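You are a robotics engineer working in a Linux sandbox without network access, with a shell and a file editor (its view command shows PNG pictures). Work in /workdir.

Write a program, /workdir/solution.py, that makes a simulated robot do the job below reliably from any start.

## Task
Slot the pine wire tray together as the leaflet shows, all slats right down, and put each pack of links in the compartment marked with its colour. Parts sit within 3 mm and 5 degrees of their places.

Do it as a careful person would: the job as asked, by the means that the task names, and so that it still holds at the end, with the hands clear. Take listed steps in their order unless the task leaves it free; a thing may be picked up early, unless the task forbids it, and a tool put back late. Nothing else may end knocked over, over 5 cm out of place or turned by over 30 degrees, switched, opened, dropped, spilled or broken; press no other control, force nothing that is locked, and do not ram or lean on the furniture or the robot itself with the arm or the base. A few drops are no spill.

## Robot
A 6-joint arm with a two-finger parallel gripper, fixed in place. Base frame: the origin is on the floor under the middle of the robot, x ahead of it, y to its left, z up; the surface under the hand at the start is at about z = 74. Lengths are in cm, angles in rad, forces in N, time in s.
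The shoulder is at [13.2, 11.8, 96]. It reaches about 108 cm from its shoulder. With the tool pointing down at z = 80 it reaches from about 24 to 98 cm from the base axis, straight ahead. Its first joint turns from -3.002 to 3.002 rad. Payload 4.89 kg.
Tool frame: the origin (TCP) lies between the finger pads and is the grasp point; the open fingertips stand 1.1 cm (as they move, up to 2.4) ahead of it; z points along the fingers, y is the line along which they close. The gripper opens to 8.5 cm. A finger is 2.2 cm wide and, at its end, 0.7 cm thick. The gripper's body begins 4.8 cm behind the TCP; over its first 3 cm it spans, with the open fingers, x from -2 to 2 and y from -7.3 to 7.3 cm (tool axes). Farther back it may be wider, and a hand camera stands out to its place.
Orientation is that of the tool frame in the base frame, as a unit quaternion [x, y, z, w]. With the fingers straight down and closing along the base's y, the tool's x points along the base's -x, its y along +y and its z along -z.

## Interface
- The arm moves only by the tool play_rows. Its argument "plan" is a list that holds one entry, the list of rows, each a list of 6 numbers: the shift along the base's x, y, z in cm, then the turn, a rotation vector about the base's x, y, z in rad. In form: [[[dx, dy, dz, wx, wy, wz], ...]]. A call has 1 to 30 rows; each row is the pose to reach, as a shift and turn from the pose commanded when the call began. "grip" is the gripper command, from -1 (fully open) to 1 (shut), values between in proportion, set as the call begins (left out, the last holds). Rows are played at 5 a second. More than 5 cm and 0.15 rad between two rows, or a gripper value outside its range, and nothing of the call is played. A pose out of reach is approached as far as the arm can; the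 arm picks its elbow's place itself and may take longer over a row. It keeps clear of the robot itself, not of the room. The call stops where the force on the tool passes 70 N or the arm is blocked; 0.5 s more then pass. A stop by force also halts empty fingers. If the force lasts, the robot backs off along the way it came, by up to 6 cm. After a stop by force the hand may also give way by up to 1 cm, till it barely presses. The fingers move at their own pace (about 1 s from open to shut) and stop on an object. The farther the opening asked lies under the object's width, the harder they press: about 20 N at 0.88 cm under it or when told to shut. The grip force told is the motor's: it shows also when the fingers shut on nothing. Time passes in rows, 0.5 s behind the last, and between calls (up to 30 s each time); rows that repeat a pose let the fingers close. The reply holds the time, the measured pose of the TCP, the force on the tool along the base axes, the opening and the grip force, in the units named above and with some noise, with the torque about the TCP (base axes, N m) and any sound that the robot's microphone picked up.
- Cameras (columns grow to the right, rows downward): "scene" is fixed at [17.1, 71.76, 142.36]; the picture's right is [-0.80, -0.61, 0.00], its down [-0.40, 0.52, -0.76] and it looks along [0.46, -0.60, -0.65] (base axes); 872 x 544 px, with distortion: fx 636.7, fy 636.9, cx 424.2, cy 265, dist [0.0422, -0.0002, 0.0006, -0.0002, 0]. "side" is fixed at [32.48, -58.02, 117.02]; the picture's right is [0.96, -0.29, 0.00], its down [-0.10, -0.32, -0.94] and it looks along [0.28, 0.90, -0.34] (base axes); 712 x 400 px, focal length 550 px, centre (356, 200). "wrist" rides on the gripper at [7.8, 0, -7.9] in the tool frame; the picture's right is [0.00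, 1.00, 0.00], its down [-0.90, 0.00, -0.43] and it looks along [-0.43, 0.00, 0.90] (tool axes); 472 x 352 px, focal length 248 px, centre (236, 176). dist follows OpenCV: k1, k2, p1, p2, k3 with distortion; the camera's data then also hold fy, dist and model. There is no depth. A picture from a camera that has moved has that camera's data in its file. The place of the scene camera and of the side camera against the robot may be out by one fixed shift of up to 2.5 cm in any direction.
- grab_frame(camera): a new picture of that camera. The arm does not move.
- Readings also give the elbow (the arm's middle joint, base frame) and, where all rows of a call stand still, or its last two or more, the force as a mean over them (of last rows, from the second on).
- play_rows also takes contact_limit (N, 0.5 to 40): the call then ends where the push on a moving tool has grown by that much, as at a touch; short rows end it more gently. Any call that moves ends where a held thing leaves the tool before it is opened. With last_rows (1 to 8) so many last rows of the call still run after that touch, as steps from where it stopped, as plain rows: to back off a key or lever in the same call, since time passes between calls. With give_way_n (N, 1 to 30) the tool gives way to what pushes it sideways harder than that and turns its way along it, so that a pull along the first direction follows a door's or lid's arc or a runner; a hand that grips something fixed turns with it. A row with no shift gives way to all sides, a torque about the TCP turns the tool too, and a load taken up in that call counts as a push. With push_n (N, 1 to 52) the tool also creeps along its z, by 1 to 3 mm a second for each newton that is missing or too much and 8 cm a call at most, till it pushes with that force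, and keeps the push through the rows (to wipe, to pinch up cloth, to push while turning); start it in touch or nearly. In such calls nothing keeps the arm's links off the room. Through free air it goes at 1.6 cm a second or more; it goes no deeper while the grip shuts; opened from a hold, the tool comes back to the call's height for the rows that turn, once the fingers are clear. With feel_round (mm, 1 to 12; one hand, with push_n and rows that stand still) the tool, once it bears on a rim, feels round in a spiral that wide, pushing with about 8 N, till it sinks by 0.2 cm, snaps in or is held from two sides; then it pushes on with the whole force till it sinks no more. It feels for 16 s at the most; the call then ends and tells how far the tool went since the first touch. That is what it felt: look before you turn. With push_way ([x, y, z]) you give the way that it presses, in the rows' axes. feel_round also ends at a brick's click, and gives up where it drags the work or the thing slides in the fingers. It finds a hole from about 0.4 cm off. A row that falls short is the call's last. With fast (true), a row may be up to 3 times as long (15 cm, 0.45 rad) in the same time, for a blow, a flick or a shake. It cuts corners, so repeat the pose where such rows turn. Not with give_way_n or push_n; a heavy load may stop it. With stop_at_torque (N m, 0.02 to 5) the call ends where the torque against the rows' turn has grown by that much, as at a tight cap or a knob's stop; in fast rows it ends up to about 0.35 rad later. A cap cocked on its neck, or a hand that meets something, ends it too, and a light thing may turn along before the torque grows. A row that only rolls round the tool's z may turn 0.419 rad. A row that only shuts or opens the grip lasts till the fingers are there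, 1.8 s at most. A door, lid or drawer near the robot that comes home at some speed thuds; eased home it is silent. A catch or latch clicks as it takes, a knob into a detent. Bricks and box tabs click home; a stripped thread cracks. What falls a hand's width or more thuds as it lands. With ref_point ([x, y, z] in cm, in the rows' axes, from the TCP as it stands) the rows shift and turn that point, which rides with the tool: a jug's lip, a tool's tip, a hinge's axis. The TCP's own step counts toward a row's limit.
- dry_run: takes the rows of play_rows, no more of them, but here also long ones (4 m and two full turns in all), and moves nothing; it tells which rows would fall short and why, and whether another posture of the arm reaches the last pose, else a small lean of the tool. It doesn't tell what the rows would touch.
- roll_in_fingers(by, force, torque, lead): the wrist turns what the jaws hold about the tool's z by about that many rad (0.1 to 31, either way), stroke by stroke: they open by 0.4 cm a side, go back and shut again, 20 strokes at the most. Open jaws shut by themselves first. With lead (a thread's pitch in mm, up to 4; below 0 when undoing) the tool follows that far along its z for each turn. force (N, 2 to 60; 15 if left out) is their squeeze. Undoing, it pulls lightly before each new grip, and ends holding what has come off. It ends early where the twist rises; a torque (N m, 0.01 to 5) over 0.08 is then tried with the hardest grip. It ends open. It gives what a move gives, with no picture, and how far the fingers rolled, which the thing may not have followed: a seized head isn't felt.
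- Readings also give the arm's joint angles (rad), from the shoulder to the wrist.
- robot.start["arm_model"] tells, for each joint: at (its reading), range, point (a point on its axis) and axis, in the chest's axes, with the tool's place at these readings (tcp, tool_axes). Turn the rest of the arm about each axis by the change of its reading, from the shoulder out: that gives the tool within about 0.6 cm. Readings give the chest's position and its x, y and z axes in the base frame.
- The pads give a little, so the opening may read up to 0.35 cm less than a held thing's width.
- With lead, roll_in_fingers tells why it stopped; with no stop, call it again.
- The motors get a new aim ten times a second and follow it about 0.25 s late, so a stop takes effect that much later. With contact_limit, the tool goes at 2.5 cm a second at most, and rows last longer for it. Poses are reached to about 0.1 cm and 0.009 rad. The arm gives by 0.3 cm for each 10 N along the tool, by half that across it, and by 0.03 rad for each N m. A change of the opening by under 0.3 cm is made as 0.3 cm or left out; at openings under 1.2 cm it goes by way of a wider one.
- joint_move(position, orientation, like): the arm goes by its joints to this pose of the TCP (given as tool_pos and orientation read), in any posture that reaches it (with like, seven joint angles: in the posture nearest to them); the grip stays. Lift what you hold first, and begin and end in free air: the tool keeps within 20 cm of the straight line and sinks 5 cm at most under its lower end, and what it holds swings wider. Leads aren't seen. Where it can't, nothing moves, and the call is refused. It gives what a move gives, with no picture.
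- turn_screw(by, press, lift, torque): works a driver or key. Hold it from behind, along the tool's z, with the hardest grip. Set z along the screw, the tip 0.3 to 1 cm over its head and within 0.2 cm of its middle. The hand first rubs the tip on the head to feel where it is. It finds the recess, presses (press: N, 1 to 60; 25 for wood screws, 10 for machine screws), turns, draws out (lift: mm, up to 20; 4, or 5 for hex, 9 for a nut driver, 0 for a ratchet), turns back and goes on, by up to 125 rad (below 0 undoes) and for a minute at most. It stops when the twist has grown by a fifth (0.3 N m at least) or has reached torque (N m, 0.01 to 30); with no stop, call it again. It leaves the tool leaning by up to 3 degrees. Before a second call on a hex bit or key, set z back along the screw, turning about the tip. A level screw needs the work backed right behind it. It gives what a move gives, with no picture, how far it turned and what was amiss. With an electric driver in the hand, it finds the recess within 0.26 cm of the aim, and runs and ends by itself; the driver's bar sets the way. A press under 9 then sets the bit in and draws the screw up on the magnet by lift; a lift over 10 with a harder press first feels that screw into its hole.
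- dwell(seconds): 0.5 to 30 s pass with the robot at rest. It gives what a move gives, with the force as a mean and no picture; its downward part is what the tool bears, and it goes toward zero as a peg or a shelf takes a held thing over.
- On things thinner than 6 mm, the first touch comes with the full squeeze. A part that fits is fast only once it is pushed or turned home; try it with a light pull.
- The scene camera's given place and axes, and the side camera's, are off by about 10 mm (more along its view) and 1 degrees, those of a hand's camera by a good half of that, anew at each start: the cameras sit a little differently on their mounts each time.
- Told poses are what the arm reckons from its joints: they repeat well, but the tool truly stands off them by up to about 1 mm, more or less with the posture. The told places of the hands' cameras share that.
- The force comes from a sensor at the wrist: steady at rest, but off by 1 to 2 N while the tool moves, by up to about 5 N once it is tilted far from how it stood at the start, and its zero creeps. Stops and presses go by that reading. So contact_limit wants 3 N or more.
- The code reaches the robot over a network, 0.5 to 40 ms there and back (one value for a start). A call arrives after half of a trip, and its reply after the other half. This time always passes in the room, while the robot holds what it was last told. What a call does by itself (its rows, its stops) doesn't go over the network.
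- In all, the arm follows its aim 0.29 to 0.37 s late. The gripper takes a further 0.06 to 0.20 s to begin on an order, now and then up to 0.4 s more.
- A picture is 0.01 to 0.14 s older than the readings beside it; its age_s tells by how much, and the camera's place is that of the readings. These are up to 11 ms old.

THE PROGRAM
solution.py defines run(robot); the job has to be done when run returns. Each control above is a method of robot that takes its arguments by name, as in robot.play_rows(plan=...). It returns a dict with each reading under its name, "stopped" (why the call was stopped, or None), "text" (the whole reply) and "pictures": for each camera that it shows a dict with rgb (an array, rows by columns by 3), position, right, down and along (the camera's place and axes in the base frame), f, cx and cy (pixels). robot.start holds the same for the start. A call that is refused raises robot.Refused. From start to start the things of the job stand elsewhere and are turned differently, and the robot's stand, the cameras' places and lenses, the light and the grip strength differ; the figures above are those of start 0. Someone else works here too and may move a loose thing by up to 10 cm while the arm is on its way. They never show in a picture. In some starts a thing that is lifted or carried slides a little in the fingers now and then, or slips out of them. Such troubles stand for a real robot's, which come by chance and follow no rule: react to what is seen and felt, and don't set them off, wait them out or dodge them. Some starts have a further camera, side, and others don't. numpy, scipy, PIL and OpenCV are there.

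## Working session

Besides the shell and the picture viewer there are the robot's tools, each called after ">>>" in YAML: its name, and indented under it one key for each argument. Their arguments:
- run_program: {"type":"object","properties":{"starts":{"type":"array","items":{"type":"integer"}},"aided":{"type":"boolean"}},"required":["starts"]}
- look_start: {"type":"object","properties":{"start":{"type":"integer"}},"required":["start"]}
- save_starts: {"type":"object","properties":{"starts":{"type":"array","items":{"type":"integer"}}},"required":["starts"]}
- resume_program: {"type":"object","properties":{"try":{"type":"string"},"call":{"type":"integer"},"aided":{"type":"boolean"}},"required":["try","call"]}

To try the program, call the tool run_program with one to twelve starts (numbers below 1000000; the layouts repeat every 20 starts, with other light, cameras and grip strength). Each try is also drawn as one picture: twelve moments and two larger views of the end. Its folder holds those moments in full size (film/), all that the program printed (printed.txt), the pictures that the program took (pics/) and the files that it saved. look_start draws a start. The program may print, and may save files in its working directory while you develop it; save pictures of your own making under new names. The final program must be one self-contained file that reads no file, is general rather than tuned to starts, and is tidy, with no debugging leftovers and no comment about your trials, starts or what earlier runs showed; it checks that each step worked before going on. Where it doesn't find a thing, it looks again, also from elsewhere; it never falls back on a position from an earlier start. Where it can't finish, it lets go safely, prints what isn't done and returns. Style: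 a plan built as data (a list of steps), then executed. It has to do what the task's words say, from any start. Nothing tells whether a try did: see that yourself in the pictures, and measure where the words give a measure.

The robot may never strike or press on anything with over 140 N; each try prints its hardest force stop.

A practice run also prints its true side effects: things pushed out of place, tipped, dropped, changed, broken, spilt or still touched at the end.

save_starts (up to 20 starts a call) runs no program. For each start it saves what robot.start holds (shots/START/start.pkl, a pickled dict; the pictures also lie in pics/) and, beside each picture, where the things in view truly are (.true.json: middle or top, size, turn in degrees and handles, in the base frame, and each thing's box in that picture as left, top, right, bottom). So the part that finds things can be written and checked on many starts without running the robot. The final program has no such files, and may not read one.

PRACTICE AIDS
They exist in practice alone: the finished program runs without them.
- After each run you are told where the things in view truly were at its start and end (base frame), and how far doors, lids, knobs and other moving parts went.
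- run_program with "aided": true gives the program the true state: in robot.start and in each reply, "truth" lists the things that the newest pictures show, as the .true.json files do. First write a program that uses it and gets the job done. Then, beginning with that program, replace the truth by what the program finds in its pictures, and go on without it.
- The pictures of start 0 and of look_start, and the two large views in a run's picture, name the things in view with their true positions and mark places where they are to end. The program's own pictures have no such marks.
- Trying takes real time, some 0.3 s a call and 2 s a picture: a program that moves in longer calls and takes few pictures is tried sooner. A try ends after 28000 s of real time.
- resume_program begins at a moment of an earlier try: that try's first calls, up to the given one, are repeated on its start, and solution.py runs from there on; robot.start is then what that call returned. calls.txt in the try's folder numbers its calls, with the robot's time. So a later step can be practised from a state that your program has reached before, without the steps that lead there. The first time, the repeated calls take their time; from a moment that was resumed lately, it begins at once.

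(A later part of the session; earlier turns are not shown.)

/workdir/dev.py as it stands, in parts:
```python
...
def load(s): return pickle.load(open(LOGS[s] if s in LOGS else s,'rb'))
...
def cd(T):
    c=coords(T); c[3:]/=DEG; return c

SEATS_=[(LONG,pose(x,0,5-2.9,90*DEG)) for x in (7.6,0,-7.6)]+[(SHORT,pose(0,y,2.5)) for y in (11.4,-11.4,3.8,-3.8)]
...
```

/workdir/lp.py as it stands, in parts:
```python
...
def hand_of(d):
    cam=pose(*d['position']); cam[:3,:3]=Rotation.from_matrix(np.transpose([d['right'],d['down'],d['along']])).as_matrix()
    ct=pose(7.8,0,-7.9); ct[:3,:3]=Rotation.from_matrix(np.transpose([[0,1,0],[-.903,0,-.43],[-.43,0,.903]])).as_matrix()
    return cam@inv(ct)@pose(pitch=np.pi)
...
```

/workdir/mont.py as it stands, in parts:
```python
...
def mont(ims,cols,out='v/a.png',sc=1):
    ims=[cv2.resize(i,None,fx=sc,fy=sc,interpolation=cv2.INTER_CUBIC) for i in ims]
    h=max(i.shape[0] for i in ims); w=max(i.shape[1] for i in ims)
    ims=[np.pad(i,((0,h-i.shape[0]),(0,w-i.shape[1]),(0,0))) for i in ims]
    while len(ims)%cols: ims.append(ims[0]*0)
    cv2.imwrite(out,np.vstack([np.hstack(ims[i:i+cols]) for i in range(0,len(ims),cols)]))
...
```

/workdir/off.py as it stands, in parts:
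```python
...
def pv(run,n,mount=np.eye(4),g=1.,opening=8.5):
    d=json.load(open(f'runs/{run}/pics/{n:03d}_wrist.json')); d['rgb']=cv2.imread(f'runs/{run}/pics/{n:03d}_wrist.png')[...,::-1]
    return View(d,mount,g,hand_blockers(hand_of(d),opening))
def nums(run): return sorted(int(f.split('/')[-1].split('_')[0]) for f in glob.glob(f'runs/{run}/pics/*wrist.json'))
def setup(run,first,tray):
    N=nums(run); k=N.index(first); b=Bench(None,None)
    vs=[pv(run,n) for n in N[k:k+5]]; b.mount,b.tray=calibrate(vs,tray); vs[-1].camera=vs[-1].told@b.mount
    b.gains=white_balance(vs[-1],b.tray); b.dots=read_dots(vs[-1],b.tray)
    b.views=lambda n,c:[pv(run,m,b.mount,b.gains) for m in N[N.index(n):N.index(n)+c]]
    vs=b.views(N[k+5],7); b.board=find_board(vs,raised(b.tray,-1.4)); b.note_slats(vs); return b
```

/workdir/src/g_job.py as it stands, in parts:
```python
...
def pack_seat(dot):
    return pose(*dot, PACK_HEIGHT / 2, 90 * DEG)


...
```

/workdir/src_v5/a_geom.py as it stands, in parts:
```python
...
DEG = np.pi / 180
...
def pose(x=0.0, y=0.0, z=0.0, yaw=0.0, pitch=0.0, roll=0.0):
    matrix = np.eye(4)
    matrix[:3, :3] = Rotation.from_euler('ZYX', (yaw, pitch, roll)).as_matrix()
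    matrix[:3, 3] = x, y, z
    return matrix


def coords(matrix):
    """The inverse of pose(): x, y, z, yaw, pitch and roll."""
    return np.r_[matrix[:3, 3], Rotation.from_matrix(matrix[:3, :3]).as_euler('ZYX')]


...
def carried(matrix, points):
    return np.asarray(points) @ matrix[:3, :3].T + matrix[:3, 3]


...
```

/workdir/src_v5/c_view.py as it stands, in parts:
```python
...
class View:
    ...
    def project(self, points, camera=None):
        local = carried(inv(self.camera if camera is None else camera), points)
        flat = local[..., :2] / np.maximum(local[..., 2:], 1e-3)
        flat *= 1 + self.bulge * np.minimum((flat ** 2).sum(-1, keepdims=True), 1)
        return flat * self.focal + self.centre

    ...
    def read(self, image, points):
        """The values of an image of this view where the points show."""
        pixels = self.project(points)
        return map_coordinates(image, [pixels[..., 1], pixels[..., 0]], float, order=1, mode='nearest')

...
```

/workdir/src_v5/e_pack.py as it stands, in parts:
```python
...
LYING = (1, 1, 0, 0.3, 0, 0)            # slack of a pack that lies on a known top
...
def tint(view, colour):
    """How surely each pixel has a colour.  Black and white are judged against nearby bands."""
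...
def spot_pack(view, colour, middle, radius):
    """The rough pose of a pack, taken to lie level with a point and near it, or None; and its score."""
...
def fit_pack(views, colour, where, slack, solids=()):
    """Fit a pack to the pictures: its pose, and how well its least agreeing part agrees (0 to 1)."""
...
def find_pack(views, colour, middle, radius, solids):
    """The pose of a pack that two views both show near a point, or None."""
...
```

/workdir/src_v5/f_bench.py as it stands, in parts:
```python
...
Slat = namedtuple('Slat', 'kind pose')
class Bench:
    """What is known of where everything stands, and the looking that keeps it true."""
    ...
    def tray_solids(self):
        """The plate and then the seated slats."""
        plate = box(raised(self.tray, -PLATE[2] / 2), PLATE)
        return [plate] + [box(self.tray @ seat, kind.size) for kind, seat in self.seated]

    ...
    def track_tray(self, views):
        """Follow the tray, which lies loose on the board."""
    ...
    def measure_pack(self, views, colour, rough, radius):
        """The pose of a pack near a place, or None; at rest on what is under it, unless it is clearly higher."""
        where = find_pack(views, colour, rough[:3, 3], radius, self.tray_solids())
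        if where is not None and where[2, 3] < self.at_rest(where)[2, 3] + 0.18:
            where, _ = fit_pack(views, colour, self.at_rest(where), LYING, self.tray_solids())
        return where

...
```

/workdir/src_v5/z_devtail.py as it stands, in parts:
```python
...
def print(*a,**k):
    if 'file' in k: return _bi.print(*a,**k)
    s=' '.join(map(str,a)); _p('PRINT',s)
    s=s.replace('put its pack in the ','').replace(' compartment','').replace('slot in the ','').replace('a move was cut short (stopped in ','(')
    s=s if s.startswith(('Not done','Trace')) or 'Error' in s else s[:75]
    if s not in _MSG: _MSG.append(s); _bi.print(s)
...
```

>>> run_program:
  starts: [841,863,872,893,914,935,956,977,1008,1026,1047,1079]

```text
start 841: the program ran to its end; ended at 906 s after 476 calls; force stops 0; side effects: none; picture: runs/035_start841/film.png
truly, at the start (base frame, cm): long notched slat middle [69.5, 41.0, 77.9], turned 0.0 degrees; long notched slat middle [69.5, 45.5, 77.9], turned 0.0 degrees; long notched slat middle [69.5, 50.0, 77.9], turned 0.0 degrees; short notched slat middle [69.5, 3.0, 77.5], turned -90.0 degrees; short notched slat middle [69.5, -1.0, 77.5], turned -90.0 degrees; short notched slat middle [69.5, -5.0, 77.5], turned -90.0 degrees; short notched slat middle [69.5, -9.0, 77.5], turned -90.0 degrees; red link pack middle [57.5, 18.5, 76.1], turned 0.0 degrees; blue link pack middle [53.1, 34.8, 76.1], turned 55.0 degrees; black link pack middle [51.3, 22.0, 75.1], turned 83.0 degrees; green link pack middle [57.5, 8.5, 76.1], turned 0.0 degrees; white link pack middle [57.5, 28.5, 76.1], turned 0.0 degrees; yellow link pack middle [57.5, 13.5, 76.1], turned 0.0 degrees
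truly, at the end (base frame, cm): long notched slat middle [80.6, 21.1, 78.5], turned 90.0 degrees; long notched slat middle [73.1, 21.1, 78.5], turned 90.0 degrees; long notched slat middle [65.4, 21.1, 78.5], turned 90.0 degrees; short notched slat middle [73.1, 32.5, 78.9], turned -90.0 degrees; short notched slat middle [73.1, 9.7, 78.9], turned -90.0 degrees; short notched slat middle [73.1, 24.9, 78.9], turned -90.0 degrees; short notched slat middle [73.1, 17.3, 78.9], turned -90.0 degrees; red link pack middle [76.9, 28.6, 77.5], turned -90.0 degrees; blue link pack middle [77.0, 21.1, 77.5], turned 89.0 degrees; black link pack middle [76.9, 13.5, 77.5], turned 90.0 degrees; green link pack middle [69.3, 28.7, 77.5], turned -90.0 degrees; white link pack middle [69.3, 21.1, 77.5], turned -90.0 degrees; yellow link pack middle [69.1, 13.5, 77.5], turned -90.0 degrees; tray kit board middle [69.5, 21.0, 75.3], turned -90.0 degrees; grooved pine floor middle [73.0, 21.0, 75.7], turned -90.0 degrees
put its pack in the far right compartment: a move was cut short (stopped in row 15: the held thing left the tool; the commanded pose is now the measured one)
put its pack in the far right compartment: a move was cut short (stopped in row 4: the held thing left the tool; the commanded pose is now the measured one)
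The tray is slotted together and stocked.

start 863: the program ran to its end; ended at 818 s after 427 calls; force stops 0; side effects: none; picture: runs/035_start863/film.png
truly, at the start (base frame, cm): long notched slat middle [69.5, 41.0, 77.9], turned 0.0 degrees; long notched slat middle [69.5, 45.5, 77.9], turned 0.0 degrees; long notched slat middle [69.5, 50.0, 77.9], turned 0.0 degrees; short notched slat middle [69.5, 3.0, 77.5], turned -90.0 degrees; short notched slat middle [69.5, -1.0, 77.5], turned -90.0 degrees; short notched slat middle [69.5, -5.0, 77.5], turned -90.0 degrees; short notched slat middle [69.5, -9.0, 77.5], turned -90.0 degrees; red link pack middle [57.5, 18.5, 76.1], turned 0.0 degrees; blue link pack middle [51.4, 33.9, 75.7], turned 154.0 degrees; black link pack middle [57.5, 23.5, 76.1], turned 0.0 degrees; green link pack middle [57.5, 8.5, 76.1], turned 0.0 degrees; white link pack middle [57.5, 28.5, 76.1], turned 0.0 degrees; yellow link pack middle [57.5, 13.5, 76.1], turned 0.0 degrees; tray kit board middle [69.5, 21.0, 75.3], turned -90.0 degrees; grooved pine floor middle [73.0, 21.0, 75.7], turned -90.0 degrees
truly, at the end (base frame, cm): long notched slat middle [80.6, 21.1, 78.5], turned -90.0 degrees; long notched slat middle [73.0, 21.0, 78.5], turned 90.0 degrees; long notched slat middle [65.4, 21.0, 78.5], turned -90.0 degrees; short notched slat middle [73.0, 32.4, 78.9], turned -90.0 degrees; short notched slat middle [73.0, 9.6, 78.9], turned -90.0 degrees; short notched slat middle [73.0, 24.8, 78.9], turned -90.0 degrees; short notched slat middle [73.0, 17.2, 78.9], turned -90.0 degrees; red link pack middle [76.9, 28.6, 77.5], turned -90.0 degrees; blue link pack middle [76.8, 21.0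, 77.5], turned 91.0 degrees; black link pack middle [76.9, 13.4, 77.5], turned -89.0 degrees; green link pack middle [69.3, 28.6, 77.5], turned -89.0 degrees; white link pack middle [69.2, 21.0, 77.5], turned -89.0 degrees; yellow link pack middle [69.2, 13.4, 77.5], turned -89.0 degrees; tray kit board middle [69.5, 21.0, 75.3], turned -90.0 degrees; grooved pine floor middle [73.0, 21.0, 75.7], turned -90.0 degrees
The tray is slotted together and stocked.

start 872: the program ran to its end; ended at 1145 s after 583 calls; force stops 0; side effects: none; picture: runs/035_start872/film.png
truly, at the start (base frame, cm): long notched slat middle [79.5, 41.0, 77.9], turned 0.0 degrees; long notched slat middle [79.5, 45.5, 77.9], turned 0.0 degrees; long notched slat middle [79.5, 50.0, 77.9], turned 0.0 degrees; short notched slat middle [79.5, 3.0, 77.5], turned -90.0 degrees; short notched slat middle [79.5, -1.0, 77.5], turned -90.0 degrees; short notched slat middle [79.5, -5.0, 77.5], turned -90.0 degrees; short notched slat middle [79.5, -9.0, 77.5], turned -90.0 degrees; red link pack middle [67.5, 18.5, 76.1], turned 0.0 degrees; blue link pack middle [61.2, 35.2, 75.1], turned 100.0 degrees; black link pack middle [61.0, 25.0, 75.1], turned -84.0 degrees; green link pack middle [67.5, 8.5, 76.1], turned 0.0 degrees; white link pack middle [67.5, 28.5, 76.1], turned 0.0 degrees; yellow link pack middle [67.5, 13.5, 76.1], turned 0.0 degrees
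truly, at the end (base frame, cm): long notched slat middle [90.6, 21.1, 78.5], turned 90.0 degrees; long notched slat middle [83.0, 21.1, 78.5], turned -90.0 degrees; long notched slat middle [75.5, 21.1, 78.5], turned -90.0 degrees; short notched slat middle [83.1, 32.5, 78.9], turned -90.0 degrees; short notched slat middle [83.1, 9.7, 78.9], turned -90.0 degrees; short notched slat middle [83.1, 17.3, 78.9], turned 90.0 degrees; short notched slat middle [83.1, 24.9, 78.9], turned -90.0 degrees; red link pack middle [86.8, 28.8, 77.5], turned -90.0 degrees; blue link pack middle [86.8, 21.1, 77.5], turned 90.0 degrees; black link pack middle [86.8, 13.5, 77.5], turned 90.0 degrees; green link pack middle [79.3, 28.7, 77.5], turned -90.0 degrees; white link pack middle [79.3, 21.1, 77.5], turned -90.0 degrees; yellow link pack middle [79.3, 13.5, 77.5], turned 90.0 degrees; tray kit board middle [79.5, 21.0, 75.3], turned -90.0 degrees; grooved pine floor middle [83.0, 21.0, 75.7], turned -90.0 degrees; wire tray leaflet middle [107.7, 7.4, 87.3], turned -89.0 degrees
slot in the left inner short slat: the short slat has slid in the fingers
slot in the left inner short slat: the short slat has slid in the fingers
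put its pack in the far left compartment: a move was cut short (stopped in row 5: the held thing left the tool; the commanded pose is now the measured one)
The tray is slotted together and stocked.

start 893: the program ran to its end; ended at 785 s after 413 calls; force stops 0; side effects: none; picture: runs/035_start893/film.png
truly, at the start (base frame, cm): long notched slat middle [74.5, 36.0, 77.9], turned 0.0 degrees; long notched slat middle [74.5, 40.5, 77.9], turned 0.0 degrees; long notched slat middle [74.5, 45.0, 77.9], turned 0.0 degrees; short notched slat middle [74.5, -2.0, 77.5], turned -90.0 degrees; short notched slat middle [74.5, -6.0, 77.5], turned -90.0 degrees; short notched slat middle [74.5, -10.0, 77.5], turned -90.0 degrees; short notched slat middle [74.5, -14.0, 77.5], turned -90.0 degrees; red link pack middle [62.5, 13.5, 76.1], turned 0.0 degrees; blue link pack middle [64.7, 30.7, 76.1], turned -89.0 degrees; black link pack middle [62.5, 18.5, 76.1], turned 0.0 degrees; green link pack middle [55.5, 4.0, 75.1], turned -68.0 degrees; white link pack middle [62.5, 23.5, 76.1], turned 0.0 degrees; yellow link pack middle [62.5, 8.5, 76.1], turned 0.0 degrees
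truly, at the end (base frame, cm): long notched slat middle [85.7, 16.0, 78.5], turned -90.0 degrees; long notched slat middle [78.0, 16.0, 78.5], turned -90.0 degrees; long notched slat middle [70.4, 16.0, 78.5], turned -90.0 degrees; short notched slat middle [78.1, 27.4, 78.9], turned -90.0 degrees; short notched slat middle [78.1, 4.6, 78.9], turned -90.0 degrees; short notched slat middle [78.1, 19.8, 78.9], turned -90.0 degrees; short notched slat middle [78.1, 12.2, 78.9], turned -90.0 degrees; red link pack middle [81.9, 23.5, 77.5], turned 90.0 degrees; blue link pack middle [82.0, 15.9, 77.5], turned -90.0 degrees; black link pack middle [82.0, 8.4, 77.5], turned -90.0 degrees; green link pack middle [74.3, 23.7, 77.5], turned -90.0 degrees; white link pack middle [74.4, 16.0, 77.5], turned -90.0 degrees; yellow link pack middle [74.3, 8.4, 77.5], turned -90.0 degrees; tray kit board middle [74.5, 16.0, 75.3], turned -90.0 degrees; grooved pine floor middle [78.0, 16.0, 75.7], turned -90.0 degrees
The tray is slotted together and stocked.

start 914: the program ran to its end; ended at 865 s after 440 calls; force stops 0; side effects: none; picture: runs/035_start914/film.png
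truly, at the start (base frame, cm): long notched slat middle [69.5, 36.0, 77.9], turned 0.0 degrees; long notched slat middle [69.5, 40.5, 77.9], turned 0.0 degrees; long notched slat middle [69.5, 45.0, 77.9], turned 0.0 degrees; short notched slat middle [69.5, -2.0, 77.5], turned -90.0 degrees; short notched slat middle [69.5, -6.0, 77.5], turned -90.0 degrees; short notched slat middle [69.5, -10.0, 77.5], turned -90.0 degrees; short notched slat middle [69.5, -14.0, 77.5], turned -90.0 degrees; red link pack middle [50.7, 14.7, 75.1], turned -105.0 degrees; blue link pack middle [57.5, 28.5, 76.1], turned 0.0 degrees; black link pack middle [58.7, 17.4, 76.1], turned 155.0 degrees; green link pack middle [56.6, 2.3, 76.1], turned -120.0 degrees; white link pack middle [57.5, 23.5, 76.1], turned 0.0 degrees; yellow link pack middle [57.5, 8.5, 76.1], turned 0.0 degrees; tray kit board middle [69.5, 16.0, 75.3], turned -90.0 degrees; grooved pine floor middle [73.0, 16.0, 75.7], turned -90.0 degrees
truly, at the end (base frame, cm): long notched slat middle [80.7, 16.1, 78.5], turned 90.0 degrees; long notched slat middle [73.1, 16.1, 78.5], turned 90.0 degrees; long notched slat middle [65.5, 16.1, 78.5], turned 90.0 degrees; short notched slat middle [73.1, 27.5, 78.9], turned -90.0 degrees; short notched slat middle [73.1, 4.7, 78.9], turned -90.0 degrees; short notched slat middle [73.1, 19.9, 78.9], turned -90.0 degrees; short notched slat middle [73.1, 12.3, 78.9], turned -90.0 degrees; red link pack middle [76.9, 23.7, 77.5], turned 90.0 degrees; blue link pack middle [77.0, 16.1, 77.5], turned -90.0 degrees; black link pack middle [77.1, 8.5, 77.5], turned 90.0 degrees; green link pack middle [69.4, 23.7, 77.5], turned -90.0 degrees; white link pack middle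 [69.3, 16.1, 77.5], turned -90.0 degrees; yellow link pack middle [69.3, 8.5, 77.5], turned -90.0 degrees; tray kit board middle [69.5, 16.0, 75.3], turned -90.0 degrees; grooved pine floor middle [73.1, 16.0, 75.7], turned -90.0 degrees
The tray is slotted together and stocked.

start 935: the program ran to its end; ended at 886 s after 457 calls; force stops 0; side effects: none; picture: runs/035_start935/film.png
truly, at the start (base frame, cm): long notched slat middle [64.5, 31.0, 77.9], turned 0.0 degrees; long notched slat middle [64.5, 35.5, 77.9], turned 0.0 degrees; long notched slat middle [64.5, 40.0, 77.9], turned 0.0 degrees; short notched slat middle [64.5, -7.0, 77.5], turned -90.0 degrees; short notched slat middle [64.5, -11.0, 77.5], turned -90.0 degrees; short notched slat middle [64.5, -15.0, 77.5], turned -90.0 degrees; short notched slat middle [64.5, -19.0, 77.5], turned -90.0 degrees; red link pack middle [52.5, 8.5, 76.1], turned 0.0 degrees; blue link pack middle [46.4, 26.4, 75.7], turned 45.0 degrees; black link pack middle [52.5, 13.5, 76.1], turned 0.0 degrees; green link pack middle [52.5, -1.5, 76.1], turned 0.0 degrees; white link pack middle [45.8, 18.2, 75.1], turned 107.0 degrees; yellow link pack middle [52.5, 3.5, 76.1], turned 0.0 degrees
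truly, at the end (base frame, cm): long notched slat middle [75.7, 11.0, 78.5], turned -90.0 degrees; long notched slat middle [68.1, 10.9, 78.5], turned 90.0 degrees; long notched slat middle [60.5, 10.9, 78.5], turned -90.0 degrees; short notched slat middle [68.1, 22.3, 78.9], turned -90.0 degrees; short notched slat middle [68.1, -0.5, 78.9], turned -90.0 degrees; short notched slat middle [68.1, 14.7, 78.9], turned -90.0 degrees; short notched slat middle [68.1, 7.1, 78.9], turned -90.0 degrees; red link pack middle [71.9, 18.5, 77.5], turned -90.0 degrees; blue link pack middle [71.9, 10.9, 77.5], turned -89.0 degrees; black link pack middle [72.0, 3.3, 77.5], turned -89.0 degrees; green link pack middle [64.4, 18.5, 77.5], turned -89.0 degrees; white link pack middle [64.4, 10.9, 77.5], turned 91.0 degrees; yellow link pack middle [64.4, 3.3, 77.5], turned -90.0 degrees; tray kit board middle [64.5, 11.0, 75.3], turned -90.0 degrees; grooved pine floor middle [68.1, 10.9, 75.7], turned -90.0 degrees
The tray is slotted together and stocked.

start 956: the program ran to its end; ended at 801 s after 429 calls; force stops 0; side effects: none; picture: runs/035_start956/film.png
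truly, at the start (base frame, cm): long notched slat middle [84.5, 41.0, 77.9], turned 0.0 degrees; long notched slat middle [84.5, 45.5, 77.9], turned 0.0 degrees; long notched slat middle [84.5, 50.0, 77.9], turned 0.0 degrees; short notched slat middle [84.5, 3.0, 77.5], turned -90.0 degrees; short notched slat middle [84.5, -1.0, 77.5], turned -90.0 degrees; short notched slat middle [84.5, -5.0, 77.5], turned -90.0 degrees; short notched slat middle [84.5, -9.0, 77.5], turned -90.0 degrees; red link pack middle [72.5, 18.5, 76.1], turned 0.0 degrees; blue link pack middle [68.1, 33.0, 76.1], turned -177.0 degrees; black link pack middle [72.5, 23.5, 76.1], turned 0.0 degrees; green link pack middle [72.5, 8.5, 76.1], turned 0.0 degrees; white link pack middle [72.5, 28.5, 76.1], turned 0.0 degrees; yellow link pack middle [66.8, 13.3, 75.8], turned -25.0 degrees
truly, at the end (base frame, cm): long notched slat middle [95.7, 21.1, 78.5], turned 90.0 degrees; long notched slat middle [88.1, 21.1, 78.5], turned -90.0 degrees; long notched slat middle [80.5, 21.1, 78.5], turned -90.0 degrees; short notched slat middle [88.0, 32.5, 78.9], turned -90.0 degrees; short notched slat middle [88.1, 9.7, 78.9], turned -90.0 degrees; short notched slat middle [88.1, 24.9, 78.9], turned -90.0 degrees; short notched slat middle [88.1, 17.3, 78.9], turned -90.0 degrees; red link pack middle [91.8, 28.7, 77.5], turned 90.0 degrees; blue link pack middle [92.0, 21.1, 77.5], turned -90.0 degrees; black link pack middle [91.9, 13.5, 77.5], turned -90.0 degrees; green link pack middle [84.4, 28.7, 77.5], turned -89.0 degrees; white link pack middle [84.4, 21.1, 77.5], turned -89.0 degrees; yellow link pack middle [84.3, 13.5, 77.5], turned -89.0 degrees; tray kit board middle [84.5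, 21.0, 75.3], turned -90.0 degrees; grooved pine floor middle [88.0, 21.0, 75.7], turned -90.0 degrees
The tray is slotted together and stocked.

start 977: the program ran to its end; ended at 802 s after 429 calls; force stops 0; side effects: none; picture: runs/035_start977/film.png
truly, at the start (base frame, cm): long notched slat middle [64.5, 36.0, 77.9], turned 0.0 degrees; long notched slat middle [64.5, 40.5, 77.9], turned 0.0 degrees; long notched slat middle [64.5, 45.0, 77.9], turned 0.0 degrees; short notched slat middle [64.5, -2.0, 77.5], turned -90.0 degrees; short notched slat middle [64.5, -6.0, 77.5], turned -90.0 degrees; short notched slat middle [64.5, -10.0, 77.5], turned -90.0 degrees; short notched slat middle [64.5, -14.0, 77.5], turned -90.0 degrees; red link pack middle [52.5, 13.5, 76.1], turned 0.0 degrees; blue link pack middle [52.5, 28.5, 76.1], turned 0.0 degrees; black link pack middle [45.8, 21.9, 75.1], turned 110.0 degrees; green link pack middle [52.5, 3.5, 76.1], turned 0.0 degrees; white link pack middle [52.5, 23.5, 76.1], turned 0.0 degrees; yellow link pack middle [52.5, 8.5, 76.1], turned 0.0 degrees
truly, at the end (base frame, cm): long notched slat middle [75.7, 16.0, 78.5], turned 90.0 degrees; long notched slat middle [68.2, 15.9, 78.5], turned -90.0 degrees; long notched slat middle [60.5, 15.9, 78.5], turned 90.0 degrees; short notched slat middle [68.1, 27.4, 78.9], turned -90.0 degrees; short notched slat middle [68.2, 4.5, 78.9], turned -90.0 degrees; short notched slat middle [68.1, 19.7, 78.9], turned -90.0 degrees; short notched slat middle [68.2, 12.1, 78.9], turned -90.0 degrees; red link pack middle [72.0, 23.6, 77.5], turned -89.0 degrees; blue link pack middle [72.0, 15.9, 77.5], turned -89.0 degrees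; black link pack middle [71.9, 8.3, 77.5], turned 91.0 degrees; green link pack middle [64.2, 23.5, 77.5], turned -89.0 degrees; white link pack middle [64.2, 15.9, 77.5], turned -89.0 degrees; yellow link pack middle [64.4, 8.4, 77.5], turned -89.0 degrees; tray kit board middle [64.5, 16.0, 75.3], turned -90.0 degrees; grooved pine floor middle [68.1, 16.0, 75.7], turned -90.0 degrees
The tray is slotted together and stocked.

start 1008: the program ran to its end; ended at 921 s after 467 calls; force stops 0; side effects: none; picture: runs/035_start1008/film.png
truly, at the start (base frame, cm): long notched slat middle [84.5, 46.0, 77.9], turned 0.0 degrees; long notched slat middle [84.5, 50.5, 77.9], turned 0.0 degrees; long notched slat middle [84.5, 55.0, 77.9], turned 0.0 degrees; short notched slat middle [84.5, 8.0, 77.5], turned -90.0 degrees; short notched slat middle [84.5, 4.0, 77.5], turned -90.0 degrees; short notched slat middle [84.5, 0.0, 77.5], turned -90.0 degrees; short notched slat middle [84.5, -4.0, 77.5], turned -90.0 degrees; red link pack middle [72.5, 23.5, 76.1], turned 0.0 degrees; blue link pack middle [70.5, 41.1, 76.1], turned 75.0 degrees; black link pack middle [72.5, 28.5, 76.1], turned 0.0 degrees; green link pack middle [72.5, 13.5, 76.1], turned 0.0 degrees; white link pack middle [72.5, 33.5, 76.1], turned 0.0 degrees; yellow link pack middle [65.1, 20.3, 75.1], turned -106.0 degrees
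truly, at the end (base frame, cm): long notched slat middle [95.7, 26.1, 78.5], turned 90.0 degrees; long notched slat middle [88.1, 26.1, 78.5], turned 90.0 degrees; long notched slat middle [80.5, 26.1, 78.5], turned -90.0 degrees; short notched slat middle [88.1, 37.5, 78.9], turned -90.0 degrees; short notched slat middle [88.1, 14.7, 78.9], turned -90.0 degrees; short notched slat middle [88.1, 29.9, 78.9], turned -90.0 degrees; short notched slat middle [88.1, 22.3, 78.9], turned -90.0 degrees; red link pack middle [91.9, 33.8, 77.5], turned 90.0 degrees; blue link pack middle [91.9, 26.0, 77.5], turned 90.0 degrees; black link pack middle [91.8, 18.5, 77.5], turned 90.0 degrees; green link pack middle [84.4, 33.6, 77.5], turned -90.0 degrees; white link pack middle [84.3, 26.0, 77.5], turned -90.0 degrees; yellow link pack middle [84.2, 18.5, 77.5], turned -90.0 degrees; tray kit board middle [84.5, 26.0, 75.3], turned -90.0 degrees; grooved pine floor middle [88.1, 26.0, 75.7], turned -90.0 degrees
put its pack in the far right compartment: a move was cut short (stopped in row 5: the held thing left the tool; the commanded pose is now the measured one)
The tray is slotted together and stocked.

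start 1026: the program ran to its end; ended at 857 s after 455 calls; force stops 0; side effects: none; picture: runs/035_start1026/film.png
truly, at the start (base frame, cm): long notched slat middle [69.5, 31.0, 77.9], turned 0.0 degrees; long notched slat middle [69.5, 35.5, 77.9], turned 0.0 degrees; long notched slat middle [69.5, 40.0, 77.9], turned 0.0 degrees; short notched slat middle [69.5, -7.0, 77.5], turned -90.0 degrees; short notched slat middle [69.5, -11.0, 77.5], turned -90.0 degrees; short notched slat middle [69.5, -15.0, 77.5], turned -90.0 degrees; short notched slat middle [69.5, -19.0, 77.5], turned -90.0 degrees; red link pack middle [57.5, 8.5, 76.1], turned 0.0 degrees; blue link pack middle [56.3, 27.0, 76.1], turned 13.0 degrees; black link pack middle [50.4, 11.1, 75.1], turned -90.0 degrees; green link pack middle [50.7, -1.0, 75.1], turned -71.0 degrees; white link pack middle [50.7, 18.4, 75.6], turned 3.0 degrees; yellow link pack middle [57.5, 3.5, 76.1], turned 0.0 degrees
truly, at the end (base frame, cm): long notched slat middle [80.7, 11.1, 78.5], turned -90.0 degrees; long notched slat middle [73.1, 11.0, 78.5], turned 90.0 degrees; long notched slat middle [65.5, 11.0, 78.5], turned -90.0 degrees; short notched slat middle [73.1, 22.5, 78.9], turned -90.0 degrees; short notched slat middle [73.1, -0.3, 78.9], turned -90.0 degrees; short notched slat middle [73.1, 14.9, 78.9], turned -90.0 degrees; short notched slat middle [73.1, 7.3, 78.9], turned -90.0 degrees; red link pack middle [77.0, 18.7, 77.5], turned -90.0 degrees; blue link pack middle [77.0, 11.0, 77.5], turned 90.0 degrees; black link pack middle [77.0, 3.5, 77.5], turned -90.0 degrees; green link pack middle [69.5, 18.6, 77.5], turned -90.0 degrees; white link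 pack middle [69.4, 11.1, 77.5], turned -89.0 degrees; yellow link pack middle [69.4, 3.5, 77.5], turned -89.0 degrees; tray kit board middle [69.5, 11.0, 75.3], turned -90.0 degrees; grooved pine floor middle [73.1, 11.0, 75.7], turned -90.0 degrees
The tray is slotted together and stocked.

start 1047: the program ran to its end; ended at 867 s after 454 calls; force stops 0; side effects: none; picture: runs/035_start1047/film.png
truly, at the start (base frame, cm): long notched slat middle [69.5, 46.0, 77.9], turned 0.0 degrees; long notched slat middle [69.5, 50.5, 77.9], turned 0.0 degrees; long notched slat middle [69.5, 55.0, 77.9], turned 0.0 degrees; short notched slat middle [69.5, 8.0, 77.5], turned -90.0 degrees; short notched slat middle [69.5, 4.0, 77.5], turned -90.0 degrees; short notched slat middle [69.5, 0.0, 77.5], turned -90.0 degrees; short notched slat middle [69.5, -4.0, 77.5], turned -90.0 degrees; red link pack middle [57.5, 23.5, 76.1], turned 0.0 degrees; blue link pack middle [51.3, 40.5, 75.7], turned -151.0 degrees; black link pack middle [57.5, 28.5, 76.1], turned 0.0 degrees; green link pack middle [52.3, 14.0, 75.9], turned -163.0 degrees; white link pack middle [57.5, 33.5, 76.1], turned 0.0 degrees; yellow link pack middle [50.0, 20.1, 75.1], turned 89.0 degrees
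truly, at the end (base frame, cm): long notched slat middle [80.7, 26.1, 78.5], turned 90.0 degrees; long notched slat middle [73.1, 26.1, 78.5], turned 90.0 degrees; long notched slat middle [65.5, 26.1, 78.5], turned 90.0 degrees; short notched slat middle [73.1, 37.5, 78.9], turned -90.0 degrees; short notched slat middle [73.1, 14.7, 78.9], turned -90.0 degrees; short notched slat middle [73.1, 29.9, 78.9], turned -90.0 degrees; short notched slat middle [73.1, 22.3, 78.9], turned -90.0 degrees; red link pack middle [76.9, 33.6, 77.5], turned -89.0 degrees; blue link pack middle [77.0, 26.1, 77.5], turned 91.0 degrees; black link pack middle [77.0, 18.5, 77.5], turned -89.0 degrees; green link pack middle [69.3, 33.7, 77.5], turned -90.0 degrees; white link pack middle [69.4, 26.1, 77.5], turned -90.0 degrees; yellow link pack middle [69.3, 18.5, 77.5], turned 90.0 degrees; tray kit board middle [69.5, 26.0, 75.3], turned -90.0 degrees; grooved pine floor middle [73.0, 26.1, 75.7], turned -90.0 degrees
The tray is slotted together and stocked.

start 1079: the program ran to its end; ended at 1218 s after 701 calls; force stops 0; side effects: none; picture: runs/035_start1079/film.png
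truly, at the start (base frame, cm): long notched slat middle [64.5, 36.0, 77.9], turned 0.0 degrees; long notched slat middle [64.5, 40.5, 77.9], turned 0.0 degrees; long notched slat middle [64.5, 45.0, 77.9], turned 0.0 degrees; short notched slat middle [64.5, -2.0, 77.5], turned -90.0 degrees; short notched slat middle [64.5, -6.0, 77.5], turned -90.0 degrees; short notched slat middle [64.5, -10.0, 77.5], turned -90.0 degrees; short notched slat middle [64.5, -14.0, 77.5], turned -90.0 degrees; red link pack middle [52.5, 13.5, 76.1], turned 0.0 degrees; blue link pack middle [51.2, 28.0, 76.1], turned 107.0 degrees; black link pack middle [46.8, 19.2, 75.8], turned -143.0 degrees; green link pack middle [52.7, 2.5, 76.1], turned -12.0 degrees; white link pack middle [45.0, 26.4, 75.1], turned 80.0 degrees; yellow link pack middle [52.5, 8.5, 76.1], turned 0.0 degrees; tray kit board middle [64.5, 16.0, 75.3], turned -90.0 degrees; grooved pine floor middle [68.0, 16.0, 75.7], turned -90.0 degrees
truly, at the end (base frame, cm): long notched slat middle [75.7, 16.0, 78.5], turned -90.0 degrees; long notched slat middle [68.1, 16.0, 78.5], turned -90.0 degrees; long notched slat middle [60.5, 15.9, 78.5], turned 90.0 degrees; short notched slat middle [68.1, 27.4, 78.9], turned -90.0 degrees; short notched slat middle [68.1, 4.6, 78.9], turned -90.0 degrees; short notched slat middle [68.1, 19.7, 78.9], turned -90.0 degrees; short notched slat middle [68.1, 12.2, 78.9], turned -90.0 degrees; red link pack middle [71.9, 23.5, 77.5], turned -90.0 degrees; blue link pack middle [71.9, 15.9, 77.5], turned 90.0 degrees; black link pack middle [46.7, 19.2, 75.8], turned -142.0 degrees; green link pack middle [64.2, 23.5, 77.5], turned -90.0 degrees; white link pack middle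 [64.4, 15.8, 77.5], turned 91.0 degrees; yellow link pack middle [64.4, 8.3, 77.5], turned -90.0 degrees; tray kit board middle [64.5, 16.0, 75.3], turned -90.0 degrees; grooved pine floor middle [68.1, 16.0, 75.7], turned -90.0 degrees
put its pack in the far left compartment: a move was cut short (stopped in row 5: the held thing left the tool; the commanded pose is now the measured one)
put its pack in the far right compartment: the black pack is not where it was
put its pack in the far right compartment: the black pack is not where it was
put its pack in the far right compartment: the black pack is not where it was
put its pack in the far right compartment: the black pack is not where it was
put its pack in the far right compartment: the black pack is not where it was
put its pack in the far right compartment: the black pack is not where it was
put its pack in the far right compartment: the black pack is not where it was
put its pack in the far right compartment: the black pack is not where it was
put its pack in the far right compartment: the black pack was not found
put its pack in the far right compartment: the black pack is not where it was
put its pack in the far right compartment: the black pack is not where it was
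put its pack in the far right compartment: the black pack is not where it was
put its pack in the far right compartment: the black pack is not where it was
put its pack in the far right compartment: the black pack is not where it was
put its pack in the far right compartment: the black pack is not where it was
put its pack in the far right compartment: the black pack is not where it was
Not done: put its pack in the far right compartment
```

```bash
cd /workdir; cat off.py lp.py mont.py; ls runs/035_start1079/pics | grep png | wc -l;  ls runs/035_start1079/pics | grep png | tail -32 | tr '\n' ' '
```

```text
# offline bench for runs of the final build (pics only)
from dev import *
from lp import hand_of
def pv(run,n,mount=np.eye(4),g=1.,opening=8.5):
    d=json.load(open(f'runs/{run}/pics/{n:03d}_wrist.json')); d['rgb']=cv2.imread(f'runs/{run}/pics/{n:03d}_wrist.png')[...,::-1]
    return View(d,mount,g,hand_blockers(hand_of(d),opening))
def nums(run): return sorted(int(f.split('/')[-1].split('_')[0]) for f in glob.glob(f'runs/{run}/pics/*wrist.json'))
def setup(run,first,tray):
    N=nums(run); k=N.index(first); b=Bench(None,None)
    vs=[pv(run,n) for n in N[k:k+5]]; b.mount,b.tray=calibrate(vs,tray); vs[-1].camera=vs[-1].told@b.mount
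    b.gains=white_balance(vs[-1],b.tray); b.dots=read_dots(vs[-1],b.tray)
    b.views=lambda n,c:[pv(run,m,b.mount,b.gains) for m in N[N.index(n):N.index(n)+c]]
    vs=b.views(N[k+5],7); b.board=find_board(vs,raised(b.tray,-1.4)); b.note_slats(vs); return b
# list pics of a final-build run with hand poses
import sys,glob,json,numpy as np
from final_026 import *
def hand_of(d):
    cam=pose(*d['position']); cam[:3,:3]=Rotation.from_matrix(np.transpose([d['right'],d['down'],d['along']])).as_matrix()
    ct=pose(7.8,0,-7.9); ct[:3,:3]=Rotation.from_matrix(np.transpose([[0,1,0],[-.903,0,-.43],[-.43,0,.903]])).as_matrix()
    return cam@inv(ct)@pose(pitch=np.pi)
if __name__=='__main__':
    last=-9; out=[]
    for f in sorted(glob.glob(f'runs/{sys.argv[1]}/pics/*wrist.json')):
        n=int(f.split('/')[-1].split('_')[0]); c=coords(hand_of(json.load(open(f)))); c[3:]/=DEG
        if n<int(sys.argv[2]) or n>int(sys.argv[3]): continue
        if n-last>4: out.append('\n')
        out.append(f'{n}:{c[0]:.0f},{c[1]:.0f},{c[2]:.0f}|{c[3]:.0f} '); last=n
    print(''.join(out))
import cv2,numpy as np,sys
def mont(ims,cols,out='v/a.png',sc=1):
    ims=[cv2.resize(i,None,fx=sc,fy=sc,interpolation=cv2.INTER_CUBIC) for i in ims]
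    h=max(i.shape[0] for i in ims); w=max(i.shape[1] for i in ims)
    ims=[np.pad(i,((0,h-i.shape[0]),(0,w-i.shape[1]),(0,0))) for i in ims]
    while len(ims)%cols: ims.append(ims[0]*0)
    cv2.imwrite(out,np.vstack([np.hstack(ims[i:i+cols]) for i in range(0,len(ims),cols)]))
if __name__=='__main__':
    mont([cv2.imread(f) for f in sys.argv[3:]],int(sys.argv[1]),sc=float(sys.argv[2]))
214
692_wrist.png 694_wrist.png 696_wrist.png 698_wrist.png 700_wrist.png 702_wrist.png 705_wrist.png 707_wrist.png 709_wrist.png 712_wrist.png 714_wrist.png 716_wrist.png 718_wrist.png 720_wrist.png 722_wrist.png 724_wrist.png 726_wrist.png 728_wrist.png 730_wrist.png 733_wrist.png 735_wrist.png 738_wrist.png 740_wrist.png 742_wrist.png 744_wrist.png 746_wrist.png 748_wrist.png 750_wrist.png 752_wrist.png 754_wrist.png 756_wrist.png 758_wrist.png 
```

```bash
cd /workdir; python lp.py 035_start1079 0 45;  python lp.py 035_start1079 250 380
```

```text
0:57,19,100|-0 3:63,16,100|-0 
12:70,16,88|-0 15:68,15,95|-90 19:68,18,88|90 21:68,17,96|90 24:65,16,100|0 26:72,20,100|0 28:65,12,100|0 31:62,-8,100|0 33:50,-1,100|0 35:50,16,100|0 38:50,33,100|0 40:62,40,100|0 43:64,36,89|0 

283:58,8,88|-0 285:58,18,88|-0 288:53,13,83|0 
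296:72,20,100|0 298:65,12,100|0 300:62,-8,100|0 303:50,-1,100|0 305:50,16,100|0 307:50,33,100|0 309:62,40,100|0 311:58,8,88|-1 313:58,18,88|-1 316:52,13,83|-0 
328:72,23,86|-90 
337:72,16,88|-90 339:48,21,88|-73 341:58,24,88|-73 344:51,28,83|-74 
359:72,16,86|-90 
368:72,9,88|-90 370:55,19,88|38 372:48,27,88|38 375:72,20,100|-0 377:65,12,100|-0 379:62,-8,100|-0 
```

```bash
cd /workdir; cat > t24.py <<'E'
from off import *
run='035_start1079'
b=setup(run,12,pose(68,16,76.4)); print(cd(b.tray),cd(b.board),b.gains)
b.seated=[Slat(*s) for s in SEATS_]; b.standing=[]
if __name__=='__main__':
    vs=b.views(370,2); mid=np.array([46.8,19.2,76.1]); ims=[]
    for v in vs:
        r,s=spot_pack(v,'black',mid,12); print(None if r is None else cd(r),s)
        p=v.project(mid).astype(int); sl=(slice(max(p[1]-70,0),p[1]+70),slice(max(p[0]-70,0),p[0]+70))
        ims+=[np.uint8(v.rgb[...,::-1])[sl]]+[np.uint8(np.dstack([255*tint(v,c)]*3))[sl] for c in ('band','black')]
    print(find_pack(vs,'black',mid,12,b.tray_solids()))
    w,a=fit_pack(vs,'black',pose(46.8,19.2,75.8,37*DEG),(1,1,1,.3,0,0),b.tray_solids()); print(cd(w),a)
    mont(ims,3,sc=2.5)
E
python t24.py
```

```text
[67.91 15.94 76.4   0.14  0.    0.  ] [64.31 15.94 75.    0.14  0.    0.  ] [0.98 1.   1.08]
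None 0.35
[46.3  19.45 76.1  30.    0.    0.  ] 0.8753624120315158
None
[46.54 19.16 75.18 38.48  0.    0.  ] 0.4461834998455897
```

View /workdir/v/a.png

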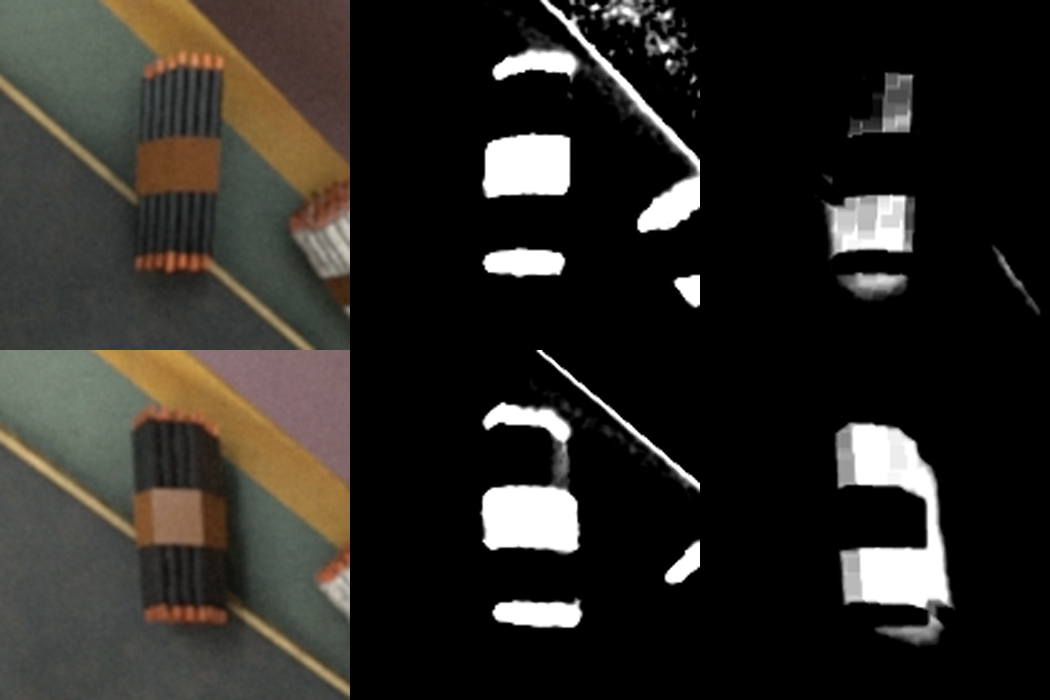

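```bash
cd /workdir; cat > t25.py <<'E'
# collect close views of packs from final-build runs
from off import *
out={}
for d in sorted(glob.glob('runs/026_start*')+glob.glob('runs/03[45]_start*')):
    run=d[5:]; lay=int(run.split('start')[1])%20
    T={}
    for f in glob.glob(f'shots/{lay}/pics/*.true.json'):
        j=json.load(open(f)); j=j if isinstance(j,list) else j.get('things',j)
        for t in j: T[t['name']]=t
    L=[t for f in glob.glob(f'shots/{lay}/pics/*scene.true.json') for t in (lambda j:j if isinstance(j,list) else j.get('things',j))(json.load(open(f))) if 'long' in t['name']]
    bx=L[0]['centre'][0]; by=min(t['centre'][1] for t in L)-20
    N=nums(run); H={n:hand_of(json.load(open(f'{d}/pics/{n:03d}_wrist.json'))) for n in N}
    k=next(i for i,n in enumerate(N) if abs(coords(H[n])[3]+90*DEG)<.1)-1
    try: b=setup(run,N[k],pose(bx+3.5,by,76.4))
    except Exception as e: print(run,'fail',e); continue
    rec=dict(mount=b.mount,gains=b.gains,tray=b.tray,board=b.board,dots=b.dots,survey=N[k+5:k+12],packs={},close={},inplace={})
    for c in b.dots:
        t=T[c+' link pack']; P=pose(*t['centre'],t['yaw']*DEG); rec['packs'][c]=P
        for a,a2 in zip(N[k+12:],N[k+13:]):
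            u,v=(carried(inv(P),H[n][:3,3]) for n in (a,a2))
            if norm(abs(u)-(6,5,12))<2.2 and norm(abs(v)-(6,5,12))<2.2 and u[1]*v[1]<0: rec['close'][c]=(a,a2,N[N.index(a2)+1]); break
        S=b.tray@pack_seat(b.dots[c])
        rec['inplace'][c]=[n for n in N[-6:] if norm(abs(carried(inv(S),H[n][:3,3]))-(7,0,11))<1.5 and carried(inv(H[n]),S[:3,3])[0]<0]
    out[run]=rec; print(run[4:],len(rec['close']),sum(map(len,rec['inplace'].values())),end='; ',flush=True)
pickle.dump(out,open('P.pkl','wb'))
E
time python t25.py
```

```text
start352 6 6; start373 6 6; start394 6 6; start415 6 6; start436 6 6; start457 6 6; start478 6 6; start499 6 3; start520 6 6; start541 6 6; start562 0 0; start583 6 6; start604 6 6; start625 6 6; start646 6 6; start667 6 6; start688 6 6; start709 6 6; start730 6 6; start751 6 6; start779 6 6; start798 6 6; start802 6 6; start820 6 6; start1008 6 6; start1026 6 6; start1047 6 6; start1079 6 4; start841 6 6; start863 6 6; start872 6 6; start893 6 6; start914 6 6; start935 6 6; start956 6 6; start977 6 6; 
real	3m45.256s
user	5m2.431s
sys	0m19.398s
```

```bash
cd /workdir; cat > t26.py <<'E'
# margins of pack finding over the stored views
from off import *
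import off
D=pickle.load(open('P.pkl','rb'))
cols=sys.argv[2].split(',') if len(sys.argv)>2 else ['black','white','red','green','blue','yellow']
R={}
for run,r in D.items():
    b=Bench(None,None); b.tray,b.board,b.dots=r['tray'],r['board'],r['dots']; b.seated=[Slat(*s) for s in SEATS_]
    V=lambda n,o=8.5:pv(run,n,r['mount'],r['gains'],o)
    for c in cols:
        if c not in r['close']: continue
        P=r['packs'][c]; vs=[V(n) for n in r['close'][c][:2]]
        sp=[spot_pack(v,c,P[:3,3],12) for v in vs]
        w=b.measure_pack(vs,c,P,12); e=dict(spot=min(s for _,s in sp),w=w)
        e['agree']=fit_pack(vs,c,P if w is None else w,LYING,b.tray_solids())[1]
        if w is not None:
            e['err']=(w-P)[:2,3]; n,a=fit_pack([V(r['close'][c][2],3.6)],c,w,LYING,b.tray_solids()); e['near']=a; e['nearoff']=norm((n-w)[:3,3])
        for n in r['inplace'][c]:
            v=V(n); b.track_tray([v]); S=b.tray@pack_seat(b.dots[c]); n,a=fit_pack([v],c,S,LYING,b.tray_solids()); e['inpl']=a; e['inoff']=(n-S)[:2,3]
        R[run,c]=e
pickle.dump(R,open(sys.argv[1],'wb'))
for c in cols:
    for k in ('spot','agree','near','inpl'):
        v=sorted((round(float(e[k]),2),run[9:]) for (run,cc),e in R.items() if cc==c and k in e)
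        print(c,k,' '.join(f'{a}({b})' for a,b in v[:4]),'med',v[len(v)//2][0])
E
export OMP_NUM_THREADS=1 OPENBLAS_NUM_THREADS=1; (python t26.py Q1.pkl black,white,red > o1.txt &  python t26.py Q2.pkl green,blue,yellow > o2.txt; wait); cat o1.txt o2.txt
```

```text
black spot 0.35(1079) 0.56(779) 0.78(499) 0.82(394) med 0.93
black agree 0.42(1079) 0.66(394) 0.66(779) 0.74(625) med 0.88
black near 0.7(1026) 0.77(646) 0.77(914) 0.78(394) med 0.87
black inpl 0.0(1079) 0.74(1008) 0.8(646) 0.83(1026) med 0.91
white spot 0.78(709) 0.79(604) 0.82(977) 0.83(802) med 0.91
white agree 0.8(1026) 0.8(709) 0.81(604) 0.83(977) med 0.89
white near 0.8(394) 0.8(820) 0.81(709) 0.82(604) med 0.88
white inpl 0.64(709) 0.69(977) 0.7(1079) 0.7(478) med 0.77
red spot 0.93(914) 0.94(751) 0.95(394) 0.95(436) med 0.96
red agree 0.87(914) 0.9(352) 0.91(646) 0.91(798) med 0.93
red near 0.83(1008) 0.84(688) 0.87(914) 0.89(415) med 0.9
red inpl 0.81(798) 0.82(914) 0.91(872) 0.92(352) med 0.95
green spot 0.9(667) 0.91(1047) 0.91(893) 0.92(1026) med 0.95
green agree 0.82(646) 0.84(1026) 0.85(1047) 0.85(352) med 0.91
green near 0.0(583) 0.8(893) 0.82(373) 0.83(646) med 0.88
green inpl 0.68(977) 0.71(1008) 0.72(1079) 0.76(625) med 0.81
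blue spot 0.91(415) 0.91(935) 0.92(1047) 0.92(583) med 0.94
blue agree 0.81(956) 0.82(935) 0.83(583) 0.84(415) med 0.89
blue near 0.02(688) 0.75(1008) 0.77(893) 0.77(956) med 0.82
blue inpl 0.79(798) 0.79(914) 0.89(1047) 0.89(520) med 0.92
yellow spot 0.68(436) 0.85(956) 0.93(1008) 0.93(1047) med 0.95
yellow agree 0.6(436) 0.78(956) 0.84(1047) 0.85(1008) med 0.9
yellow near 0.0(798) 0.77(1008) 0.78(1047) 0.82(688) med 0.86
yellow inpl 0.67(667) 0.82(541) 0.83(352) 0.83(520) med 0.87
```

```bash
cd /workdir; cat > t27.py <<'E'
from off import *
D=pickle.load(open('P.pkl','rb')); Q={**pickle.load(open('Q1.pkl','rb')),**pickle.load(open('Q2.pkl','rb'))}
S={}
for (run,c),e in Q.items():
    r=D[run]; w=e['w'] if e['w'] is not None else r['packs'][c]
    for n in r['close'][c][:2]:
        v=pv(run,n,r['mount'],r['gains']); h,s,val=v.hsv
        band = cv2.erode(tint(v, 'band'), np.ones((5, 5))) + 1e-4
        l = val * cv2.blur(band, (121, 121)) / cv2.blur(band * val + 1e-4, (121, 121))
        l=cv2.morphologyEx(l,cv2.MORPH_OPEN,np.ones((5,5))); s=cv2.morphologyEx(s,cv2.MORPH_OPEN,np.ones((5,5)))
        m=[np.mean(v.read(l,carried(w,[(x,y,.9) for y in (-.8,0,.8)]))) for x in (-1.5,1.5)]
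        sa=[np.mean(v.read(s,carried(w,[(x,y,.9) for y in (-.8,0,.8)]))) for x in (-1.5,1.5)]
        mat=np.mean(v.read(l,carried(w,[(x,y,-1.1) for y in (-2.4,2.4) for x in (-3,3)])))
        S.setdefault(c,[]).append((max(m),max(sa),mat))
for c,v in S.items():
    print(c,*[np.quantile(np.array(v)[:,k],(0,.05,.5,.95,1)) for k in range(3)])
E
python t27.py
```

```text
black [0.18 0.19 0.23 0.33 0.43] [0.04 0.05 0.09 0.15 0.15] [0.51 0.53 0.65 1.02 1.07]
white [1.31 1.36 1.47 1.6  1.66] [0.01 0.02 0.05 0.08 0.1 ] [0.52 0.53 0.62 0.96 1.04]
red [1.18 1.22 1.29 1.4  1.44] [0.66 0.69 0.73 0.76 0.76] [0.52 0.53 0.6  0.94 1.03]
green [0.63 0.66 0.71 0.81 0.91] [0.38 0.54 0.65 0.71 0.72] [0.52 0.55 0.64 0.95 1.04]
blue [1.34 1.41 1.63 1.89 2.1 ] [0.68 0.75 0.82 0.86 0.89] [0.5  0.51 0.7  1.04 1.15]
yellow [1.19 1.27 1.37 1.49 1.71] [0.69 0.73 0.76 0.8  0.82] [0.52 0.54 0.63 1.05 1.29]
```

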